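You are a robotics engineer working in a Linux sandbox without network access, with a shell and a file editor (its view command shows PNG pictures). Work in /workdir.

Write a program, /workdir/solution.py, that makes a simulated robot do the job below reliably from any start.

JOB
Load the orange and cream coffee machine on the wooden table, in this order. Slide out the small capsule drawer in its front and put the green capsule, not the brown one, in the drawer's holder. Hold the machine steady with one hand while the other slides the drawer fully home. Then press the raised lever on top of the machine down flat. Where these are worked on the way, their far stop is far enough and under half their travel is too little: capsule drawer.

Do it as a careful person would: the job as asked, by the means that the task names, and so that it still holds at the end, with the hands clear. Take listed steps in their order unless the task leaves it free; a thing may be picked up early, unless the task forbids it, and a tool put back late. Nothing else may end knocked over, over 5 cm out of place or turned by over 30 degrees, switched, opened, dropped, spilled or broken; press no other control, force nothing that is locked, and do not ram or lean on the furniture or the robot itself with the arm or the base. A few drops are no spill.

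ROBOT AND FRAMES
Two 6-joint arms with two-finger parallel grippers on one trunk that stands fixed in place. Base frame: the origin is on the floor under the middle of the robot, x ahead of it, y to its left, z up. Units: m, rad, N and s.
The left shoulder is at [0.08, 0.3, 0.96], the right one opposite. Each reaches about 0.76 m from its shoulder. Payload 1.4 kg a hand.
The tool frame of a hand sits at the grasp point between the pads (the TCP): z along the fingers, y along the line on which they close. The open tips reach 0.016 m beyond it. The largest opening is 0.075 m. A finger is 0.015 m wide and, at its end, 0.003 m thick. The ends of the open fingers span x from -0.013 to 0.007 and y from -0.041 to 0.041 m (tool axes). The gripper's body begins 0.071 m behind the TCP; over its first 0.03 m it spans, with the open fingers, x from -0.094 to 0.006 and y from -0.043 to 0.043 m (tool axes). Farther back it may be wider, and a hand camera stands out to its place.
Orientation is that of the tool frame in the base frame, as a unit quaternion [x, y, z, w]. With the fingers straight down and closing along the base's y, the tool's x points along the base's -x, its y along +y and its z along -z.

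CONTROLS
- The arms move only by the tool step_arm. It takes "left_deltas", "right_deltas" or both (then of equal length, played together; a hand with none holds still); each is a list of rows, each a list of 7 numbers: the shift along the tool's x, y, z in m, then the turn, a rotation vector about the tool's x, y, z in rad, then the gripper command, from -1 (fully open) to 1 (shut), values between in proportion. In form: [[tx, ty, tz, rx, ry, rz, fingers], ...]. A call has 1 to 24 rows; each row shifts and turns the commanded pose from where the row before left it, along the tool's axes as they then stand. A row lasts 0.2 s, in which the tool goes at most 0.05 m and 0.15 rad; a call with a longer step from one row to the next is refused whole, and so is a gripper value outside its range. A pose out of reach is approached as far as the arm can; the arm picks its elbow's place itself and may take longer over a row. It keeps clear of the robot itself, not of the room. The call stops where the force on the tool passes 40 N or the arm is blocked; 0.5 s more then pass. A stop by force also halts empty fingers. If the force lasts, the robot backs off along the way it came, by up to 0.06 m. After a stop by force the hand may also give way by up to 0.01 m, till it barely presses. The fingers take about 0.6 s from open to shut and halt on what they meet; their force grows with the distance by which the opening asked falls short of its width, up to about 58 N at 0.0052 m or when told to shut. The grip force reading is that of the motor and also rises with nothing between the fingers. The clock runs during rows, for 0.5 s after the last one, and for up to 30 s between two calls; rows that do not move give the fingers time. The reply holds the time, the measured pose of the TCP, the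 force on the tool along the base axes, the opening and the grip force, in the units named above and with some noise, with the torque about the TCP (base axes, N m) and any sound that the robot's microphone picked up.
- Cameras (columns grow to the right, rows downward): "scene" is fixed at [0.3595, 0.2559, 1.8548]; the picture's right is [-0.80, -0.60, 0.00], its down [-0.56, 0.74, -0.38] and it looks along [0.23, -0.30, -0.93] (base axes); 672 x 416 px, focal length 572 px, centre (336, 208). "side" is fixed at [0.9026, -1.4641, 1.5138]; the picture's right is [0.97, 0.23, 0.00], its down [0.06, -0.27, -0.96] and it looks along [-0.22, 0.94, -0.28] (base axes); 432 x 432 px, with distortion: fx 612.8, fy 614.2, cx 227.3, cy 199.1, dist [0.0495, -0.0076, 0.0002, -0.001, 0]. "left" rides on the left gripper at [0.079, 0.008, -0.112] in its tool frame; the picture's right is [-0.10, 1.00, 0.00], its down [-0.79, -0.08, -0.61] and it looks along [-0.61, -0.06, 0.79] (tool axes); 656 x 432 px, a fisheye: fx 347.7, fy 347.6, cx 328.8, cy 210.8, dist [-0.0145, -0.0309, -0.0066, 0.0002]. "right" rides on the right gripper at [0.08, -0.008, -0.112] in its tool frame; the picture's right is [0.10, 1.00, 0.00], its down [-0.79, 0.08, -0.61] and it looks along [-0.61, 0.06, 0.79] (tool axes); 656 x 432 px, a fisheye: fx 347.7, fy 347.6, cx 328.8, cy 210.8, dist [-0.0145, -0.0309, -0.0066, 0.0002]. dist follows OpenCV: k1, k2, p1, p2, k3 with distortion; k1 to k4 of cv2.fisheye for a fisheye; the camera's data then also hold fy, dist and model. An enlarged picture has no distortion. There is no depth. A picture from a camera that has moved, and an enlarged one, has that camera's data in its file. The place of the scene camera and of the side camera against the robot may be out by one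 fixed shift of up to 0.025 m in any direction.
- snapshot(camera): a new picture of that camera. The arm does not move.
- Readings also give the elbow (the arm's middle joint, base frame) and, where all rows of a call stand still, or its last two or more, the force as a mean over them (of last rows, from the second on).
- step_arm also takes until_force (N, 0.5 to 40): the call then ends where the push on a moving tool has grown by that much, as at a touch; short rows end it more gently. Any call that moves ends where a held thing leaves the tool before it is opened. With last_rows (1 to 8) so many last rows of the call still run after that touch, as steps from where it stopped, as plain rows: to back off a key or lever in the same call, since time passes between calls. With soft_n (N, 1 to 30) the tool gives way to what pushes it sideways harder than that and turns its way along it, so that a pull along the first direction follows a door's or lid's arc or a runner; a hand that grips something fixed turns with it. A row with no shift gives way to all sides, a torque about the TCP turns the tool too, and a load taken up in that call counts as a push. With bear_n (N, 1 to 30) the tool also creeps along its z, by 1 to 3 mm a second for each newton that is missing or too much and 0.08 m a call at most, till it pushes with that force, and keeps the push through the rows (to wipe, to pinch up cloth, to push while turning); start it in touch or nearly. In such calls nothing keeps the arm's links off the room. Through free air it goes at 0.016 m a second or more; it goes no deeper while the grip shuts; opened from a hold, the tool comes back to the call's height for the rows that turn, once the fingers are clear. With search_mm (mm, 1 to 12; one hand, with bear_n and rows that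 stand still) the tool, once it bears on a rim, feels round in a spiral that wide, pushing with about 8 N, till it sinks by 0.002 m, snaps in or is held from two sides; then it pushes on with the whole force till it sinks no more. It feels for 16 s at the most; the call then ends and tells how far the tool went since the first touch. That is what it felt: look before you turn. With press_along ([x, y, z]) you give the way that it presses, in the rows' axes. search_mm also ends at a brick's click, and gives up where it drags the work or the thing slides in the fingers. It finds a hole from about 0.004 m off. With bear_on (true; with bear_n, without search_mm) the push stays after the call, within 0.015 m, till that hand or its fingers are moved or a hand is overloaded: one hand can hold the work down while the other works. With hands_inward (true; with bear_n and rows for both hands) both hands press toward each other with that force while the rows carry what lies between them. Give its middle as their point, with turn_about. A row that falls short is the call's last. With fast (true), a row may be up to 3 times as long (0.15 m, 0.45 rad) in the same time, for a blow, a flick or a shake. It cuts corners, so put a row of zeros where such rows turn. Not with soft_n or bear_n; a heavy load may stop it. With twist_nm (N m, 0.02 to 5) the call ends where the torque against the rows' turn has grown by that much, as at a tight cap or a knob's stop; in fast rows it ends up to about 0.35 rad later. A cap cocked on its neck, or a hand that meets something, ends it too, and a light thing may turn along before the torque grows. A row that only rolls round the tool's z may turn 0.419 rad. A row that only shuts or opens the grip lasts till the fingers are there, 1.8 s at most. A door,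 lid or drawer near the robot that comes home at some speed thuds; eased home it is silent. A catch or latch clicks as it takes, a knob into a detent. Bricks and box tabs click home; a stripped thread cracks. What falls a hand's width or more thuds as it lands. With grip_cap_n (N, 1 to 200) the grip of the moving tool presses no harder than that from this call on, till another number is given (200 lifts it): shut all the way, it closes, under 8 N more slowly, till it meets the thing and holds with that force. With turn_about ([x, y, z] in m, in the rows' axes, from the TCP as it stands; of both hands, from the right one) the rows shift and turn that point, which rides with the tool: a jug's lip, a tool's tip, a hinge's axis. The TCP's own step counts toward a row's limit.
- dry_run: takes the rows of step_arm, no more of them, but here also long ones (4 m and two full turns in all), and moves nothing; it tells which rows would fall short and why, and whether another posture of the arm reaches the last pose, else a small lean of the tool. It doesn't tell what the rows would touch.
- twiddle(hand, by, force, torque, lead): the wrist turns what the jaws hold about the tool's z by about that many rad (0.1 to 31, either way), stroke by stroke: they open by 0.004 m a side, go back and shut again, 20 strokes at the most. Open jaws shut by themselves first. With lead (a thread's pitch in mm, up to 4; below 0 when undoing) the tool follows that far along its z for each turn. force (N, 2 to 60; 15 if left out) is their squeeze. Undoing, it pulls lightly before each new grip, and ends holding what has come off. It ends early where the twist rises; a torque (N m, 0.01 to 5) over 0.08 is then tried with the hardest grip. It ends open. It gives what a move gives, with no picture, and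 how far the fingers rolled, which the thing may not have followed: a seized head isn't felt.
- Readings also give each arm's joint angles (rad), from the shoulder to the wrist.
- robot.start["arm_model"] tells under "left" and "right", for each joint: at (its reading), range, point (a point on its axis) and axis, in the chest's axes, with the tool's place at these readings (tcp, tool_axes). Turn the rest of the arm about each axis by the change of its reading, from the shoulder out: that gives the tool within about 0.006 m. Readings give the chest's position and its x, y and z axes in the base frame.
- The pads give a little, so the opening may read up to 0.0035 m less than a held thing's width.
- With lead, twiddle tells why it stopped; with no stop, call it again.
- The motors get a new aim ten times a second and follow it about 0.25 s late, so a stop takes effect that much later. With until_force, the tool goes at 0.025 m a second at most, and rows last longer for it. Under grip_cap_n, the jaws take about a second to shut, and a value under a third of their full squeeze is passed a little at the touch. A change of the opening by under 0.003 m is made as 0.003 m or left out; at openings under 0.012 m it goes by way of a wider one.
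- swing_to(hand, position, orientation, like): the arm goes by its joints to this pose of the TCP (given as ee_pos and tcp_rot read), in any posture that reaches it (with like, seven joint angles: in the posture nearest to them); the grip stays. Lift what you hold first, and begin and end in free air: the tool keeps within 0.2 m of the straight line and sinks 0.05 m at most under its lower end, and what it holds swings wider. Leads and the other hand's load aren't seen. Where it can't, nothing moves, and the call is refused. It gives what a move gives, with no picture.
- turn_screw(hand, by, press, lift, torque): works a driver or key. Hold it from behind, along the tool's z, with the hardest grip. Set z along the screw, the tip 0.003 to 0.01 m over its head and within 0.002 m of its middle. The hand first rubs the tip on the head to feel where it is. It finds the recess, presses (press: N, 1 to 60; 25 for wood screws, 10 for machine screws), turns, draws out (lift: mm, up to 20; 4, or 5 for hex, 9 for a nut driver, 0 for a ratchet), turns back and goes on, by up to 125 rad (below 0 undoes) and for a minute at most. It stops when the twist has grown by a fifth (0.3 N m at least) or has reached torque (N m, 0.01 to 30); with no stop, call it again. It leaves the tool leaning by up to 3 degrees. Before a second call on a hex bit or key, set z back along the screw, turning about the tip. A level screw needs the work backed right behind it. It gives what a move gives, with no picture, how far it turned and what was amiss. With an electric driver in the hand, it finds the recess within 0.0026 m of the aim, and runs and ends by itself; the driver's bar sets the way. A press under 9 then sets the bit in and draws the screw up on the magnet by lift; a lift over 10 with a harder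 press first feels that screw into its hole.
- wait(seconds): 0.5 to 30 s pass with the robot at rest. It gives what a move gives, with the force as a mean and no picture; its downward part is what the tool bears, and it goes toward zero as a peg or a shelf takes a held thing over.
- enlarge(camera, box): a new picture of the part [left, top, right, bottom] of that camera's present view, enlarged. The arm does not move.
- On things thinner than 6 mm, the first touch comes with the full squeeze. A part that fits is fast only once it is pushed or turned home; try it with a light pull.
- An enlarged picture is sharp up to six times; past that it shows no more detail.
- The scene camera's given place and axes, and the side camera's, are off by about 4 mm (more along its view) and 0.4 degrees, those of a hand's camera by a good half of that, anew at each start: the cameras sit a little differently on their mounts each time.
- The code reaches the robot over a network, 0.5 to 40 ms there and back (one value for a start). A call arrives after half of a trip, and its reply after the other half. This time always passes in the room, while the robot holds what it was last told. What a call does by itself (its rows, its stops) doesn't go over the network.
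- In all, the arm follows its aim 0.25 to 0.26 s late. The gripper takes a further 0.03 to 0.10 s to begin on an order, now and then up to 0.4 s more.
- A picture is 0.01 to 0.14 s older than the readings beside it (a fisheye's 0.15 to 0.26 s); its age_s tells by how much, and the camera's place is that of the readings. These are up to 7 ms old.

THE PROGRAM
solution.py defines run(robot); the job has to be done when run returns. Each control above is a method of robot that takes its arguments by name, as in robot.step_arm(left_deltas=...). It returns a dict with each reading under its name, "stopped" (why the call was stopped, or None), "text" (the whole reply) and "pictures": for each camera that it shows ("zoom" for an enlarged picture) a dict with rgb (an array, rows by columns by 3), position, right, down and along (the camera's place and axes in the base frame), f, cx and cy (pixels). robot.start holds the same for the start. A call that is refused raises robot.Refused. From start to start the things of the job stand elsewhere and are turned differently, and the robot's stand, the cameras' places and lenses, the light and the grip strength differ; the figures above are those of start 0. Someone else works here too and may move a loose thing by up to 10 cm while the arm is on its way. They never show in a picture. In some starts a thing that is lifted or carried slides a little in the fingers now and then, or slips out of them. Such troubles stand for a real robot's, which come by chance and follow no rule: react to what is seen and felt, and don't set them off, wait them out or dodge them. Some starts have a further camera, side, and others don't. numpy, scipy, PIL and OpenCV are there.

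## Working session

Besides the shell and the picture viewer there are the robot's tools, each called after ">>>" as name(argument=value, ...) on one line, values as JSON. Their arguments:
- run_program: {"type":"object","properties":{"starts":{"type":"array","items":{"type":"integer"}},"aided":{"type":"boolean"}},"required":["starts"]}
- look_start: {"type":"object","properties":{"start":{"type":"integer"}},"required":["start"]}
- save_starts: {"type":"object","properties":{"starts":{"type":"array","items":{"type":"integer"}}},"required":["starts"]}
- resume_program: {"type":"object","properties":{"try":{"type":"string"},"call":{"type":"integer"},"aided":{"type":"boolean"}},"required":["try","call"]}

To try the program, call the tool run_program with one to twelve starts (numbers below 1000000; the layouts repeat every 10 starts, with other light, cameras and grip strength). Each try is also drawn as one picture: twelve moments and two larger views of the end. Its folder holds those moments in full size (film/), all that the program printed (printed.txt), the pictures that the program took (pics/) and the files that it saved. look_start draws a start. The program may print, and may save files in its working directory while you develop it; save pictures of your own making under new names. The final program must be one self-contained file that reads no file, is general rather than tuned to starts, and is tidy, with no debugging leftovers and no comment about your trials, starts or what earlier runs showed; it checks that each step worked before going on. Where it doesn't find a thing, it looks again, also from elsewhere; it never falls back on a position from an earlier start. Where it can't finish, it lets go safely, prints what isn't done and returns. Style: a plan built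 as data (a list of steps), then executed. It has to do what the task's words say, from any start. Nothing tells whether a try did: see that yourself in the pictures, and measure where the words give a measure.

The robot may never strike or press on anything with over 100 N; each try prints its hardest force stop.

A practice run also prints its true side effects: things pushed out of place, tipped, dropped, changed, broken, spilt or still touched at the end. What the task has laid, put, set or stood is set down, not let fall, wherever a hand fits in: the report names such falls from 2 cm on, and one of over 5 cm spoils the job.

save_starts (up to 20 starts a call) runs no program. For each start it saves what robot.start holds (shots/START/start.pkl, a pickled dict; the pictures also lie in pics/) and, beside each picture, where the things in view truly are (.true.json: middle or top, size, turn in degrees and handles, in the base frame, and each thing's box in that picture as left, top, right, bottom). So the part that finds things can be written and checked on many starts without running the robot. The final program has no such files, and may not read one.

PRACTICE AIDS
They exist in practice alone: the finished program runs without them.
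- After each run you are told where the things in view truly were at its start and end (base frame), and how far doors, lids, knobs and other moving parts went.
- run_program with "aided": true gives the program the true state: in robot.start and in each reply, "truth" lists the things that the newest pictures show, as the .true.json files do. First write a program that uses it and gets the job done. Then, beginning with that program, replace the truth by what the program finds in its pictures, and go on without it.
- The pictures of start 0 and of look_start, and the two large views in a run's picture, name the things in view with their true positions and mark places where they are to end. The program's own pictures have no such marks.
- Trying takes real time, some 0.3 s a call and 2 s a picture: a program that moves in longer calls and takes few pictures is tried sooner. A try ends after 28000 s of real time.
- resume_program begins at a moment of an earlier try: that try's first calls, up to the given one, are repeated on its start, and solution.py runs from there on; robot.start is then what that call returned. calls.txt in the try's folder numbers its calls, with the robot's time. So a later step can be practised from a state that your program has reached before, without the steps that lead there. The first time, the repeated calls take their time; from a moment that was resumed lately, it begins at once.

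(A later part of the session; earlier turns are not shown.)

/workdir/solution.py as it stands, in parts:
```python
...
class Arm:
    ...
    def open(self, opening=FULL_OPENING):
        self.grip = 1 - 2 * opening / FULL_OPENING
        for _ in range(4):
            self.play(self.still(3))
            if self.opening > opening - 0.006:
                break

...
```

View /workdir/runs/041_start833/film.png

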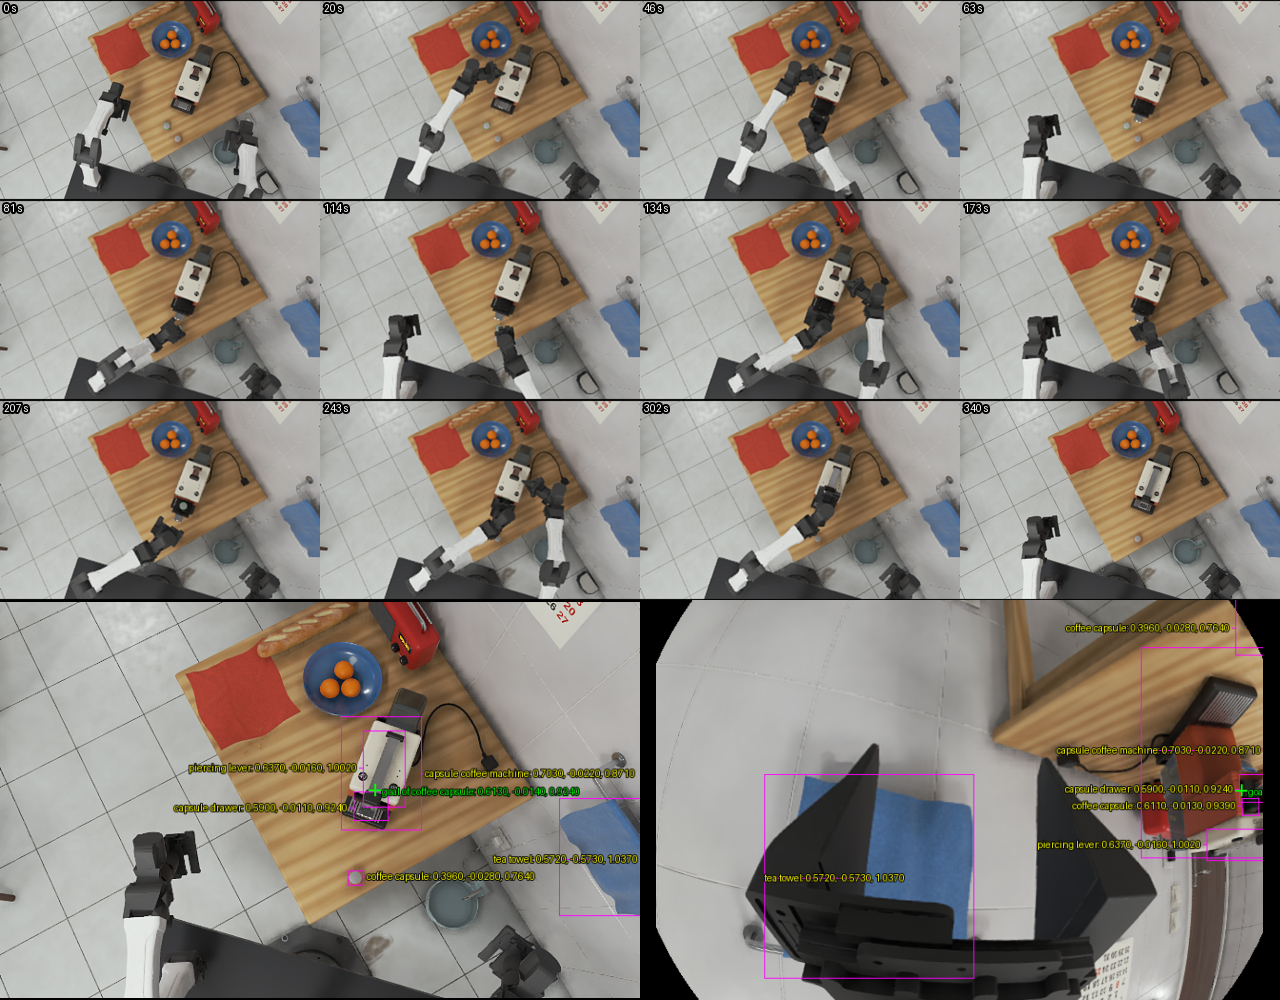

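```bash
cd /workdir && ls runs/041_start833/film && cat dev/m.py && sed -n 1,140p runs/041_start833/calls.txt | cut -c1-150
```

```text
00_0s.png
01_20s.png
02_46s.png
03_63s.png
04_81s.png
05_114s.png
06_134s.png
07_173s.png
08_207s.png
09_243s.png
10_302s.png
11_340s.png
import sys, os
from PIL import Image, ImageDraw
cols=int(sys.argv[1]); cell=int(sys.argv[2]); fs=[f for f in sys.argv[3:] if os.path.exists(f) or print('missing',f)]
m=Image.new('RGB',(cols*cell,cell*((len(fs)+cols-1)//cols)))
for k,f in enumerate(fs):
    im=Image.open(f).convert('RGB'); s=cell/max(im.size); im=im.resize((int(im.width*s),int(im.height*s)),Image.LANCZOS)
    ImageDraw.Draw(im).text((2,2),'/'.join(f.split('/')[-2:]),fill=(255,255,0)); m.paste(im,((k%cols)*cell,(k//cols)*cell))
m.save('/workdir/view/a.png')
1 0.1 s enlarge
2 0.4 s enlarge
3 3.3 s step_arm
4 5.2 s step_arm
5 5.2 s enlarge
6 9.5 s step_arm
7 9.5 s enlarge
8 13.0 s step_arm
9 13.9 s step_arm
10 16.8 s step_arm
11 16.8 s enlarge
12 19.6 s step_arm
13 19.6 s enlarge
14 21.9 s step_arm
15 23.0 s step_arm
16 23.9 s step_arm
17 25.1 s step_arm
18 28.6 s step_arm
19 32.3 s step_arm
20 32.3 s enlarge
21 34.1 s step_arm
22 34.2 s enlarge
23 35.9 s step_arm
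24 36.8 s step_arm
25 38.9 s step_arm
26 39.9 s step_arm
27 41.4 s step_arm
28 42.5 s step_arm
29 43.5 s step_arm
30 43.5 s enlarge
31 46.2 s step_arm
32 47.3 s step_arm
33 48.2 s step_arm
34 48.3 s enlarge
35 49.8 s step_arm
36 50.9 s step_arm
37 52.4 s step_arm
38 53.8 s step_arm
39 57.8 s step_arm
40 59.3 s step_arm
41 62.9 s step_arm
42 63.0 s enlarge
43 63.2 s enlarge
44 63.3 s enlarge
45 68.2 s step_arm
46 68.3 s enlarge
47 69.9 s step_arm
48 72.1 s step_arm
49 72.1 s enlarge
50 74.0 s step_arm
51 74.0 s enlarge
52 79.0 s step_arm
53 79.0 s enlarge
54 80.9 s step_arm
55 81.0 s enlarge
56 83.0 s step_arm
57 83.0 s enlarge
58 90.8 s step_arm
59 91.7 s step_arm
60 93.1 s step_arm
61 94.2 s step_arm
62 98.0 s step_arm
63 98.0 s enlarge
64 98.3 s enlarge
65 99.2 s enlarge
66 103.0 s step_arm
67 103.0 s enlarge
68 106.8 s step_arm
69 110.2 s step_arm
70 110.2 s enlarge
71 113.7 s step_arm
72 114.7 s step_arm
73 117.5 s step_arm
74 117.6 s enlarge
75 119.8 s step_arm
76 119.8 s enlarge
77 121.1 s step_arm
78 122.0 s step_arm
79 123.2 s step_arm
80 126.1 s step_arm
81 129.4 s step_arm
82 129.4 s enlarge
83 132.1 s step_arm
84 132.1 s enlarge
85 133.8 s step_arm
86 134.7 s step_arm
87 136.7 s step_arm
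88 137.6 s step_arm
89 138.9 s step_arm
90 139.9 s step_arm
91 139.9 s enlarge
92 141.4 s step_arm
93 142.5 s step_arm
94 144.3 s step_arm
95 145.4 s step_arm
96 149.3 s step_arm
97 151.0 s step_arm
98 154.7 s step_arm
99 154.7 s enlarge
100 155.1 s enlarge
101 155.2 s enlarge
102 162.2 s step_arm
103 162.2 s enlarge
104 163.8 s step_arm
105 165.8 s step_arm
106 165.8 s enlarge
107 167.7 s step_arm
108 167.8 s enlarge
109 169.7 s step_arm
110 169.7 s enlarge
111 173.0 s step_arm
112 175.3 s step_arm
113 176.2 s step_arm
114 178.4 s step_arm
115 178.4 s enlarge
116 179.4 s enlarge
117 184.4 s step_arm
118 184.4 s enlarge
119 185.2 s enlarge
120 187.2 s step_arm
121 188.3 s step_arm
122 189.3 s step_arm
123 190.4 s step_arm
124 191.3 s step_arm
125 191.4 s enlarge
126 192.0 s enlarge
127 193.3 s step_arm
128 194.4 s step_arm
129 195.4 s step_arm
130 197.1 s step_arm
131 198.5 s step_arm
132 199.8 s step_arm
133 203.6 s step_arm
134 207.1 s step_arm
135 207.1 s enlarge
136 207.2 s enlarge
137 210.7 s step_arm
138 214.0 s step_arm
139 214.0 s enlarge
140 217.5 s step_arm
```

```bash
cd /workdir && grep -n "no room" solution.py; grep -n "^def \|^class " solution.py; sed -n '/^PLAN/,$p' solution.py
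```

```text
1365:            require(grasp, "there is no room to take the capsule")
25:class Trouble(Exception):
29:def require(condition, complaint):
34:def first_choice(options):
41:def pose(position=(0, 0, 0), turn=(0, 0, 0)):
48:def pose_from_axes(position, axes):
55:def turn_of(matrix):
59:def apply(matrix, points):
63:def nudged(matrix, change):
70:def difference(start, end):
75:def line(start, end, shift, turn):
82:def raised(matrix, height):
86:def backed(matrix, distance):
90:def hand_pose(position, heading, tilt):
95:def wrapped(angle):
105:def block(xs, ys, zs):
109:def box(group, paint, xs, ys, zs, rounding=0.0):
114:def drum(group, paint, centre, ends, radii, axis=2):
164:def finger_hulls(opening):
181:def skin(hulls):
190:def distance_to(part, points):
210:def camera_pose(picture):
214:class View:
255:def silhouette(view, part, frame, gap=7.0):
270:class Drawing:
312:def contrast(view, edges, shifts, blur):
322:def best_shift(view, edges, reach):
330:def nearest_edges(view, edges, reach):
342:def fit(view, parts, groups, model, prior, spread, search=0, guess=None, reaches=REACHES):
379:class Arm:
560:def machine_frames(value):
565:def top_template(yaw):
578:def broad(mask, width):
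584:def distance_from_bulk(bare, shown):
592:class World:
840:class Planner:
934:def lies(capsule):
938:def facing(capsule):
942:def lean_of(in_hand):
947:class Handling:
1107:class Job:
1558:def run(robot):
PLAN = [
    Step("find the coffee machine", Job.find_machine, Job.check_reach, 0, 3),
    Step("steady the machine", Job.hold_machine, Job.check_held, 0, 4, Job.drawer_is_out),
    Step("slide the drawer out", Job.open_drawer, Job.check_drawer_pulled, 1, 3, Job.drawer_is_out),
    Step("take the hands off", Job.release_machine, Job.check_drawer_out, 2, 3),
    Step("find the green capsule", Job.find_capsule, Job.check_found, 0, 3),
    Step("fetch the capsule from under the drawer", Job.free_capsule, Job.check_drawer_out, 4, 3, Job.capsule_is_free),
    Step("pick up the green capsule", Job.take_capsule, Job.check_in_hand, 5, 8, Job.capsule_is_in),
    Step("put the capsule in the holder", Job.set_capsule, Job.check_seated, 6, 6, Job.capsule_is_in),
    Step("hold the machine steady", Job.hold_machine, Job.check_held, 0, 4, Job.drawer_is_in),
    Step("slide the drawer home", Job.shut_drawer, Job.check_drawer_pushed, 1, 3, Job.drawer_is_in),
    Step("let go of the machine", Job.release_machine, Job.check_drawer_home, 2, 3),
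    Step("press the lever flat", Job.press_lever, Job.check_lever_flat, 0, 4),
    Step("take the hands clear", Job.clear_hands, Job.check_clear, 0, 3),
]


def run(robot):
    job = Job(robot)
    failures = Counter()
    index, troubled = 0, False
    while index < len(PLAN):
        step = PLAN[index]
        try:
            if troubled and index > 0:
                job.find_machine()
            if not (step.unless and step.unless(job)):
                step.act(job)
                step.check(job)
            index, troubled = index + 1, False
        except (Trouble, ValueError, cv2.error) as trouble:
            print(f"Could not {step.name}: {trouble}.")
            job.let_go()
            failures[step] += 1
            if failures[step] == step.tries:
                print("Not done:", "; ".join(left.name for left in PLAN[index:]))
                return
            index, troubled = index - step.back, True
    print("Done: the capsule is in, the drawer is home and the lever is flat.")
```

```bash
cd /workdir && python3 - <<'E'
from PIL import Image, ImageDraw
import glob
fs=sorted(glob.glob('runs/041_start833/film/*.png'))
m=Image.new('RGB',(4*360,3*360))
for k,f in enumerate(fs):
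    im=Image.open(f).convert('RGB'); W,H=im.size
    c=im.crop((int(W*.46),int(H*.42),int(W*.46)+int(H*.36),int(H*.78))).resize((360,360),Image.LANCZOS)
    ImageDraw.Draw(c).text((2,2),f.split('/')[-1],fill=(255,255,0)); m.paste(c,((k%4)*360,(k//4)*360))
m.save('view/b.png')
E
python3 dev/m.py 5 290 $(ls runs/041_start833/pics/*zoom.png | sed -n '11,25p'); sed -n 1290,1400p solution.py
```

```text
    def check_drawer_home(self):
        """Where the catch was heard to take, the picture need not be as exact."""
        self.look_at_drawer()
        slide = self.world.value[SLIDE]
        require(self.drawer_is_in() or (self.latched and slide < 0.005), f"the drawer stands out by {slide:.3f} m")

    # The capsule

    def sightings(self, things):
        """Look for the capsule: from above at the small things and round the machine, then with the hands."""
        world = self.world
        points = [apply(world.frame(), (*place, HALF_HEIGHT)) for place in SEARCH_PLACES]
        for point in [*(things[:4] - HALF_HEIGHT * UP), self.handling.seat()[:3, 3]]:
            yield world.look_for_capsule("scene", point, 0.05)
        for point in points:
            yield world.look_for_capsule("scene", point, 0.12)
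        for point in points:
            views = [(arm, hand_pose(point, arm.bearing(point) + turn, rad(50)) @ pose((0, 0, -0.22), (0, rad(38), 0)))
                     for turn in GRASP_TURNS[:9] for arm in world.arms.values()]
            arm, view = max(views, key=lambda entry: self.planner.rate(entry[0], entry[1:]))
            self.planner.travel(arm, view)
            found = world.look_for_capsule(arm.side, point, 0.16)
            self.planner.go_home(arm)
            yield found

    def find_capsule(self):
        world, tried = self.world, self.handling.tried if self.handling else []
        self.clear_hands()
        things, free_places = world.scan_table()
        self.handling = Handling(world, self.planner, [self.worker, self.helper], free_places)
        self.handling.tried = tried
        world.capsule = next((found for found in self.sightings(things) if found is not None), None)
        require(world.capsule is not None, "the green capsule is not to be seen")
        world.clutter = [place for place in things if norm((place - world.capsule[:3, 3])[:2]) > 0.03]

    def check_found(self):
        """A capsule that has fallen into the holder and stands well there may stay."""
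        self.loaded = self.handling.in_drawer(self.world.capsule) and self.stands_in_holder()

    def capsule_is_in(self):
        return self.loaded

    def capsule_is_free(self):
        return not self.handling.under_drawer(self.world.capsule) or self.handling.choose(self.world.capsule)

    def free_capsule(self):
        """Push the drawer out of the way, move the capsule from under it, and pull the drawer out again."""
        for action in (self.hold_machine, self.shut_drawer, self.release_machine,
                       self.find_capsule, self.lift_capsule, self.set_down,
                       self.hold_machine, self.open_drawer, self.release_machine, self.find_capsule):
            action()

    def approach(self, grasp):
        """Close in on the capsule, looking as the hand goes; tells whether it lies still and suits the grasp."""
        world, arm = self.world, grasp.arm
        for distance in (0.08, 0.05, 0.03, 0.03, 0.03):
            expected = world.capsule
            self.planner.travel(arm, backed(self.handling.pinch(expected, grasp), distance))
            if self.handling.in_drawer(expected):
                world.look_at_machine(arm.side)
            else:
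                world.capsule = world.look_for_capsule(arm.side, expected[:3, 3], distance + 0.02)
                require(world.capsule is not None, "the capsule is not seen where it was")
            shift, turn = norm((world.capsule - expected)[:3, [3, 2]], axis=0)
            if shift > 0.025 or turn > 0.4:
                break
            if distance == 0.03 and shift < 0.008:
                return self.handling.rate(world.capsule, grasp) > 0
        return False

    def lift_capsule(self):
        world, arm = self.world, None
        for _ in range(5):
            grasp = self.handling.choose(world.capsule)
            require(grasp, "there is no room to take the capsule")
            self.handling.tried.append(grasp)
            if grasp.arm is not arm:
                arm = grasp.arm
                self.planner.go_home(arm.other)
                self.survey(arm)
                arm.open(GRASP_OPENING)
            if self.approach(grasp):
                arm.settle(self.handling.pinch(world.capsule, grasp), shift=0.01)
                arm.shut(CAPSULE_GRIP)
                self.check_opening(arm)
                self.handling.tried.clear()
                self.carrier, self.in_hand, self.taken_at = arm, self.handling.held(world.capsule, grasp), arm.tool
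                arm.move(*self.planner.lifting(arm, arm.tool), shift=0.012)
                return self.check_in_hand()
        raise Trouble("the capsule does not stay in its place")

    def set_down(self):
        """Set the held capsule on the table where it is easy to take, or else back where it was."""
        arm = self.carrier
        setting, tool = self.handling.setting_down(arm, self.in_hand), raised(self.taken_at, 0.002)
        if setting and self.planner.way_to(arm, self.planner.lifting(arm, setting[1])[1]):
            tool = setting[1]
        above, away = self.planner.lifting(arm, tool)
        self.planner.travel(arm, away)
        arm.move(above, shift=0.012)
        arm.move(tool, shift=0.006)
        arm.open(GRASP_OPENING)
        self.carrier = None
        arm.move(backed(arm.tool, 0.08), shift=0.015)
        arm.open()

    def take_capsule(self):
        """Pick the capsule up, after righting it or moving it on the table where that is needed."""
        for _ in range(5):
            self.lift_capsule()
```

View /workdir/view/b.png

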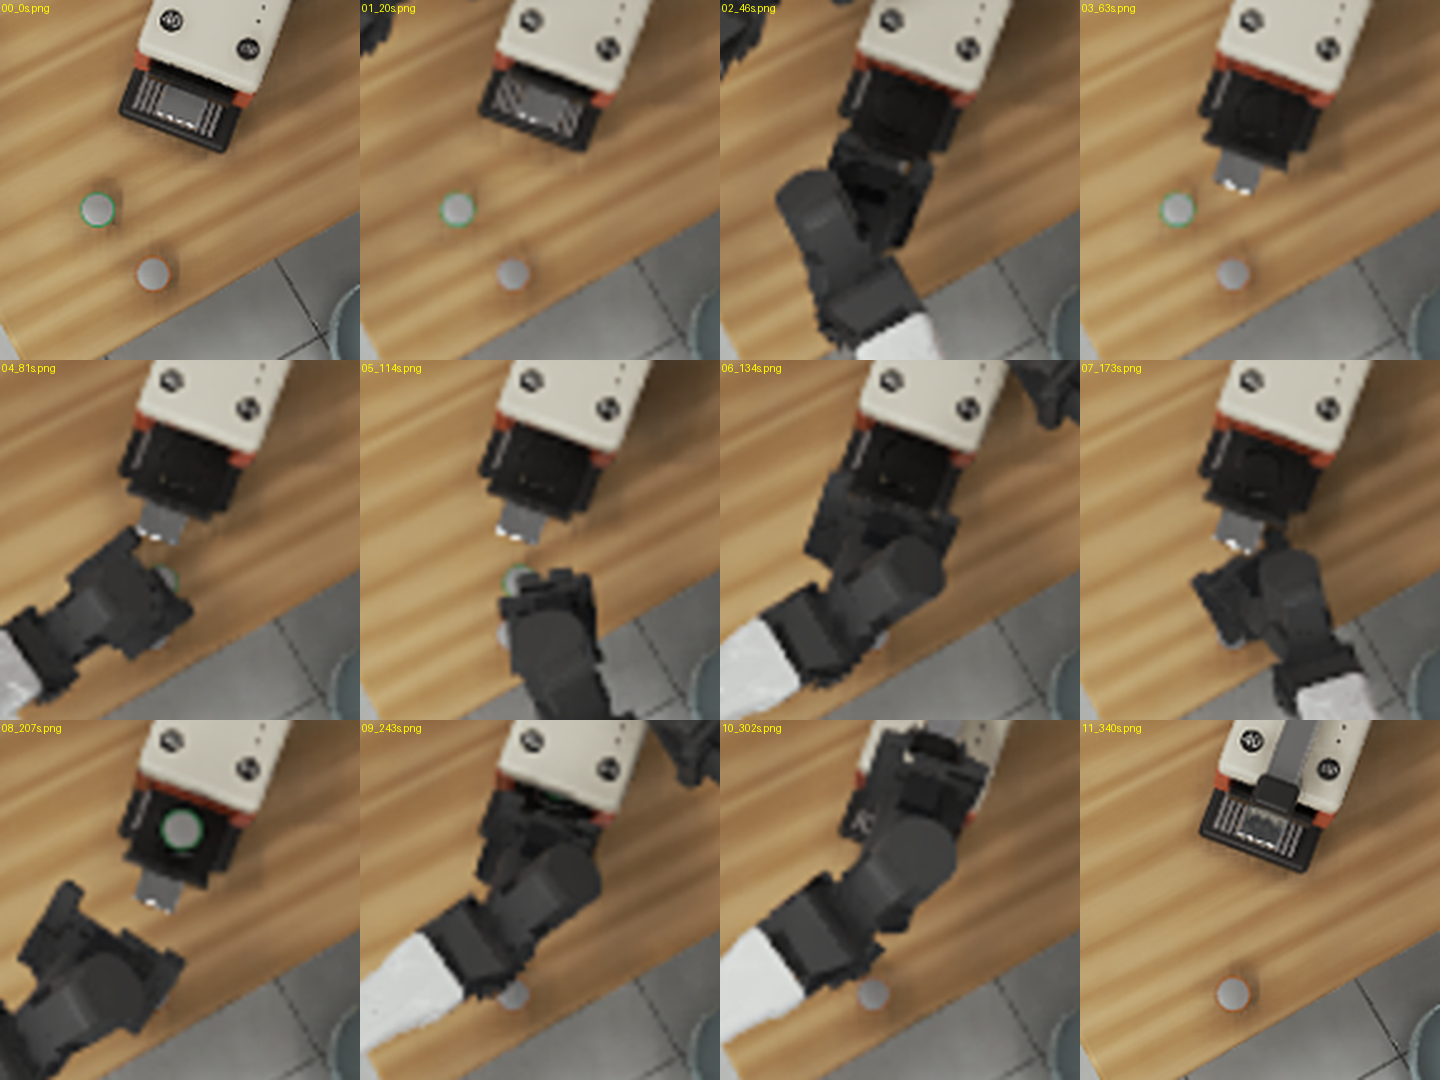

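View /workdir/view/a.png

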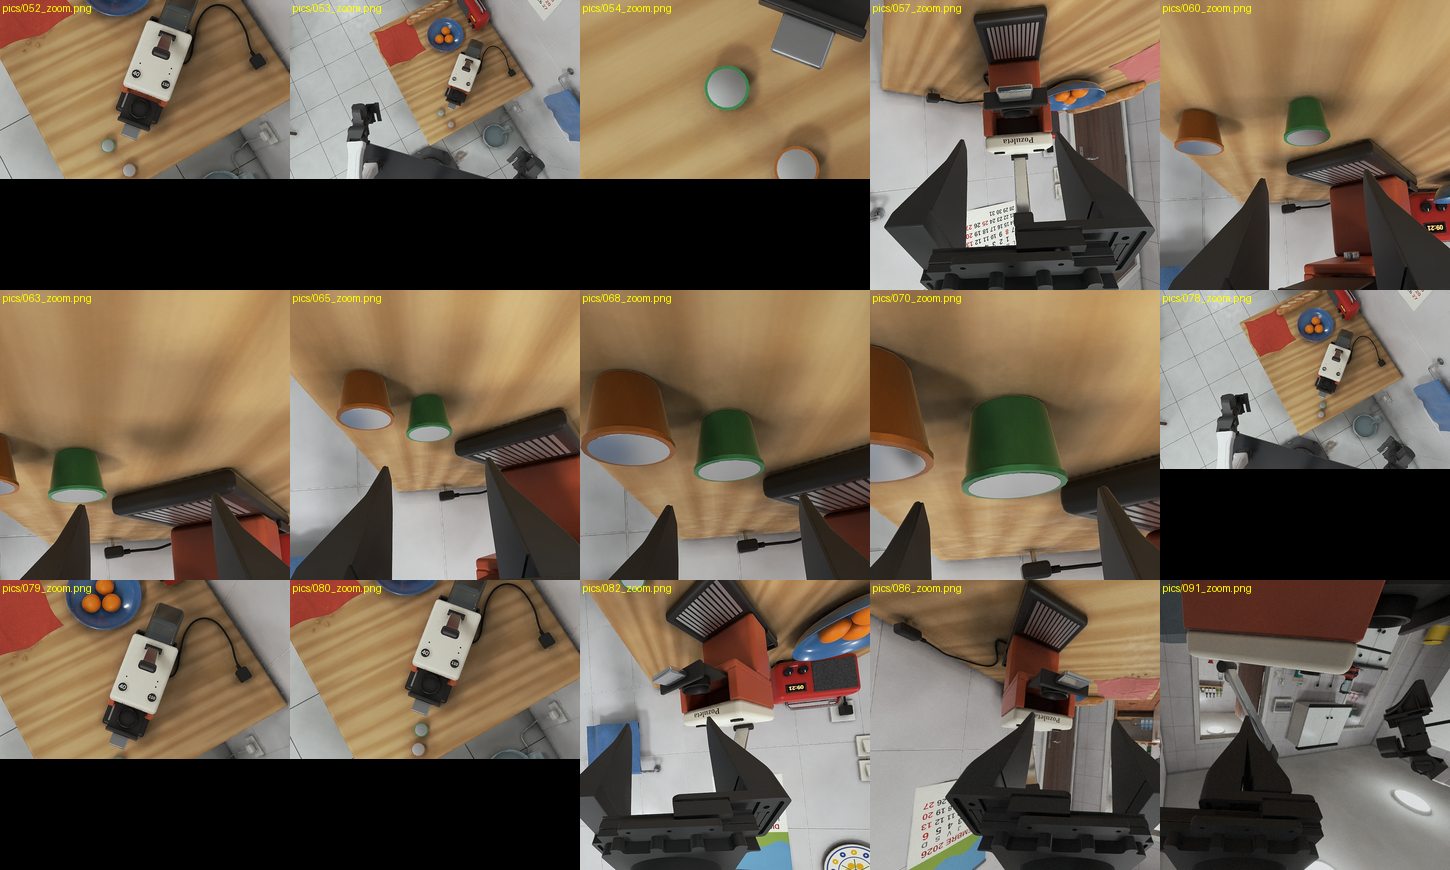

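```bash
cd /workdir && python3 dev/m.py 5 290 $(ls runs/041_start833/pics/*zoom.png | sed -n '26,40p'); sed -n 1107,1295p solution.py
```

```text
class Job:
    """The steps and their checks. The worker moves drawer and lever, the helper steadies the machine."""

    def __init__(self, robot):
        self.world = World(robot)
        self.planner = Planner(self.world)
        self.worker = self.helper = self.carrier = self.handling = None
        self.in_hand = self.taken_at = None   # the capsule in the tool's frame, and the tool when it took it
        self.holding = self.loaded = self.latched = False
        self.tab_grip = 0.0                   # how far the tool is in front of the drawer's origin
        self.variety = 0.0                    # how much of a rating is left to chance

    def pick(self, options):
        """(rating, choice) of the best of these (rating, demerit, choice); after trouble, of one of the good ones."""
        return first_choice((rating * (1 - self.variety * self.world.chance.random()) - demerit, rating, choice)
                            for rating, demerit, choice in options)[1:]

    def at(self, group, point, tilt, swing=0.0):
        """A tool pose at a point of the machine, facing its front but for a swing to the side."""
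        return hand_pose(apply(self.world.frame(group), point), self.world.heading + swing, tilt)

    def at_tab(self, out=0.0):
        return self.at(DRAWER, TAB + (out, 0, 0), TAB_TILT)

    def at_knob(self, angle):
        """The tool pose that pinches the ends of the lever's knob when the lever stands at this angle."""
        knob = apply(pose(PIVOT, (0, -angle, 0)), KNOB_SPOT)
        return self.at(BODY, knob, np.interp(angle, (0, RAISED), KNOB_TILTS)) @ pose(-PINCH)

    def survey(self, arm, scan=None):
        """Look at the machine from well in front of it, which also calibrates this arm."""
        views = []
        for tilt, swing in itertools.product(rad([50, 65]), rad(np.arange(0, 91, 15))):
            view = backed(self.at(DRAWER, TAB + (0, 0, 0.01), tilt, -arm.outward * swing), 0.11)
            views.append((self.planner.rate(arm, [view]), 0.1 * swing ** 2 + 2 * tilt, view))
        self.planner.travel(arm, self.pick(views)[1])
        self.world.look_at_machine(arm.side, scan)

    def overview(self, scan):
        """Look at the machine from above with the hands out of the way, or else from the front."""
        self.clear_hands()
        try:
            self.world.look_at_machine("scene", scan)
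        except Trouble:
            self.survey(self.worker, scan)

    # The machine

    def find_machine(self):
        world = self.world
        found = world.find_machine("scene")
        for arm in world.arms.values():
            if not found:
                arm.move(arm.lookout)
                found = world.find_machine(arm.side)
                arm.move(arm.home)
        require(found, "the coffee machine is not to be seen")
        self.share_work(lambda arm: min(self.planner.reach(arm, [self.at_tab(), self.at_tab(TRAVEL)]),
                                        10 * self.best_hold(arm.other)[0]))
        self.look_at_drawer()

    def share_work(self, fitness):
        self.helper, self.worker = sorted(self.world.arms.values(), key=fitness)

    def check_reach(self):
        require(self.planner.reach(self.worker, [self.at_tab()]) > 0, "the drawer is out of reach")

    def best_hold(self, arm):
        """(rating, tool pose in the machine's frame) of the best way to bear on the top, beside the lever."""
        parts = [part for part in MACHINE if part.group != BODY or part.high[2] > TOP]
        frame, options = self.world.frame(), []
        for x, tilt, swing in itertools.product((0.02, 0.04), HOLD_TILTS, HOLD_SWINGS):
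            tool = backed(self.at(BODY, (x, -0.038 * arm.outward, TOP + 0.004), tilt, -arm.outward * swing), 0.016)
            way = [tool, raised(tool, 0.025), backed(raised(tool, 0.025), 0.07)]
            options.append((self.planner.rate(arm, way, 0.0, parts, 2 * ROOM), 0.1 * tilt, inv(frame) @ tool))
        return self.pick(options)

    def hold_machine(self):
        """Press the helper's shut fingertips on the machine's top."""
        arm, world = self.helper, self.world
        self.planner.go_home(self.worker)
        self.survey(arm)
        arm.shut(HANDLE_GRIP)
        _, hold = self.best_hold(arm)
        for distance in (0.07, 0.01):
            self.planner.travel(arm, backed(raised(world.frame() @ hold, 0.025), distance))
            world.look_at_machine(arm.side)
        tool = world.frame() @ hold
        arm.settle(raised(tool, 0.008), tolerance=0.003)
        self.holding = True
        arm.move(raised(tool, -0.005), shift=0.006, touching=True)
        arm.press(tool, -HOLD_FORCE * UP, HOLD_FORCE, shift=0.012)

    def check_held(self):
        """The fingertips have to be on the top, which stops them well short of their command."""
        arm = self.helper
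        x, y, z = apply(inv(self.world.frame()) @ arm.tool, (0, 0, 0.016))
        require(abs(x - 0.03) < 0.04 and abs(y) < 0.06 and abs(z - TOP) < 0.02
                and difference(arm.aim, arm.tool_at(arm.reading))[2] > 0.02, "the hand does not bear on the machine")

    def release_machine(self):
        if self.holding:
            self.holding = False
            self.helper.relax()
            self.helper.move(backed(raised(self.helper.tool, 0.025), 0.04))
            self.planner.go_home(self.helper)
            self.helper.open()

    # The drawer

    def held_slide(self):
        return apply(inv(self.world.frame()), self.worker.tool[:3, 3])[0] - self.tab_grip

    def look_at_drawer(self):
        """See from above how far the drawer is out, and from the front too if that is far from expected."""
        expected = self.world.value[SLIDE]
        self.overview(SLIDES)
        if abs(self.world.value[SLIDE] - expected) > 0.01:
            self.survey(self.worker, SLIDES)

    def grip_tab(self):
        arm = self.worker
        self.survey(arm)
        self.planner.travel(arm, backed(self.at_tab(), 0.045))
        self.world.look_at_machine(arm.side)
        arm.settle(self.at_tab())
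        arm.shut(HANDLE_GRIP)
        require(0.038 < arm.opening < 0.05, f"the fingers have not got the drawer's tab ({arm.opening:.3f} m open)")
        self.tab_grip += self.held_slide() - self.world.value[SLIDE]

    def slide(self, to, done):
        """Move the gripped drawer to stand out by this much, pushing harder until done() says so."""
        arm, world = self.worker, self.world
        start, way = arm.tool, to - self.held_slide()
        for lead in np.arange(0, 0.045, 0.004):
            arm.move(pose((way + np.sign(way) * lead) * world.frame()[:3, 0]) @ start, shift=0.006, touching=True)
            if done():
                break
        arm.relax()
        world.value[SLIDE] = np.clip(self.held_slide(), 0, TRAVEL)

    def leave_tab(self):
        self.worker.open()
        self.worker.move(backed(self.worker.tool, 0.05))

    def drawer_is_out(self):
        return self.world.value[SLIDE] > OUT

    def open_drawer(self):
        """Pull the drawer out of its catch, see that the machine has stayed behind, and pull on."""
        world = self.world
        self.grip_tab()
        for to in (0.018, TRAVEL - 0.001, TRAVEL - 0.001):
            if self.held_slide() < to - 0.004:
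                self.slide(to, lambda: self.held_slide() > to - 0.002)
                world.look_at_machine(self.worker.side)
                world.value[SLIDE] = np.clip(self.held_slide(), 0, TRAVEL)
                require(world.value[SLIDE] > 0.006, "the drawer sticks in its catch")
        self.leave_tab()

    def check_drawer_pulled(self):
        require(self.drawer_is_out(), f"the drawer is out by only {self.world.value[SLIDE]:.3f} m")

    def check_drawer_out(self):
        self.look_at_drawer()
        self.check_drawer_pulled()

    def shut_drawer(self):
        world = self.world
        self.grip_tab()
        clicks = world.clicks
        if self.held_slide() > 0.02:
            self.slide(0.012, lambda: self.held_slide() < 0.016)
        self.check_held()
        self.slide(-0.005, lambda: world.clicks > clicks or self.held_slide() < -0.010)
        self.latched = world.clicks > clicks
        self.leave_tab()

    def drawer_is_in(self):
        return self.world.value[SLIDE] < 0.002

    def check_drawer_pushed(self):
        require(self.latched or self.world.value[SLIDE] < 0.004, "the drawer does not go home")

    def check_drawer_home(self):
        """Where the catch was heard to take, the picture need not be as exact."""
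        self.look_at_drawer()
        slide = self.world.value[SLIDE]
        require(self.drawer_is_in() or (self.latched and slide < 0.005), f"the drawer stands out by {slide:.3f} m")
```

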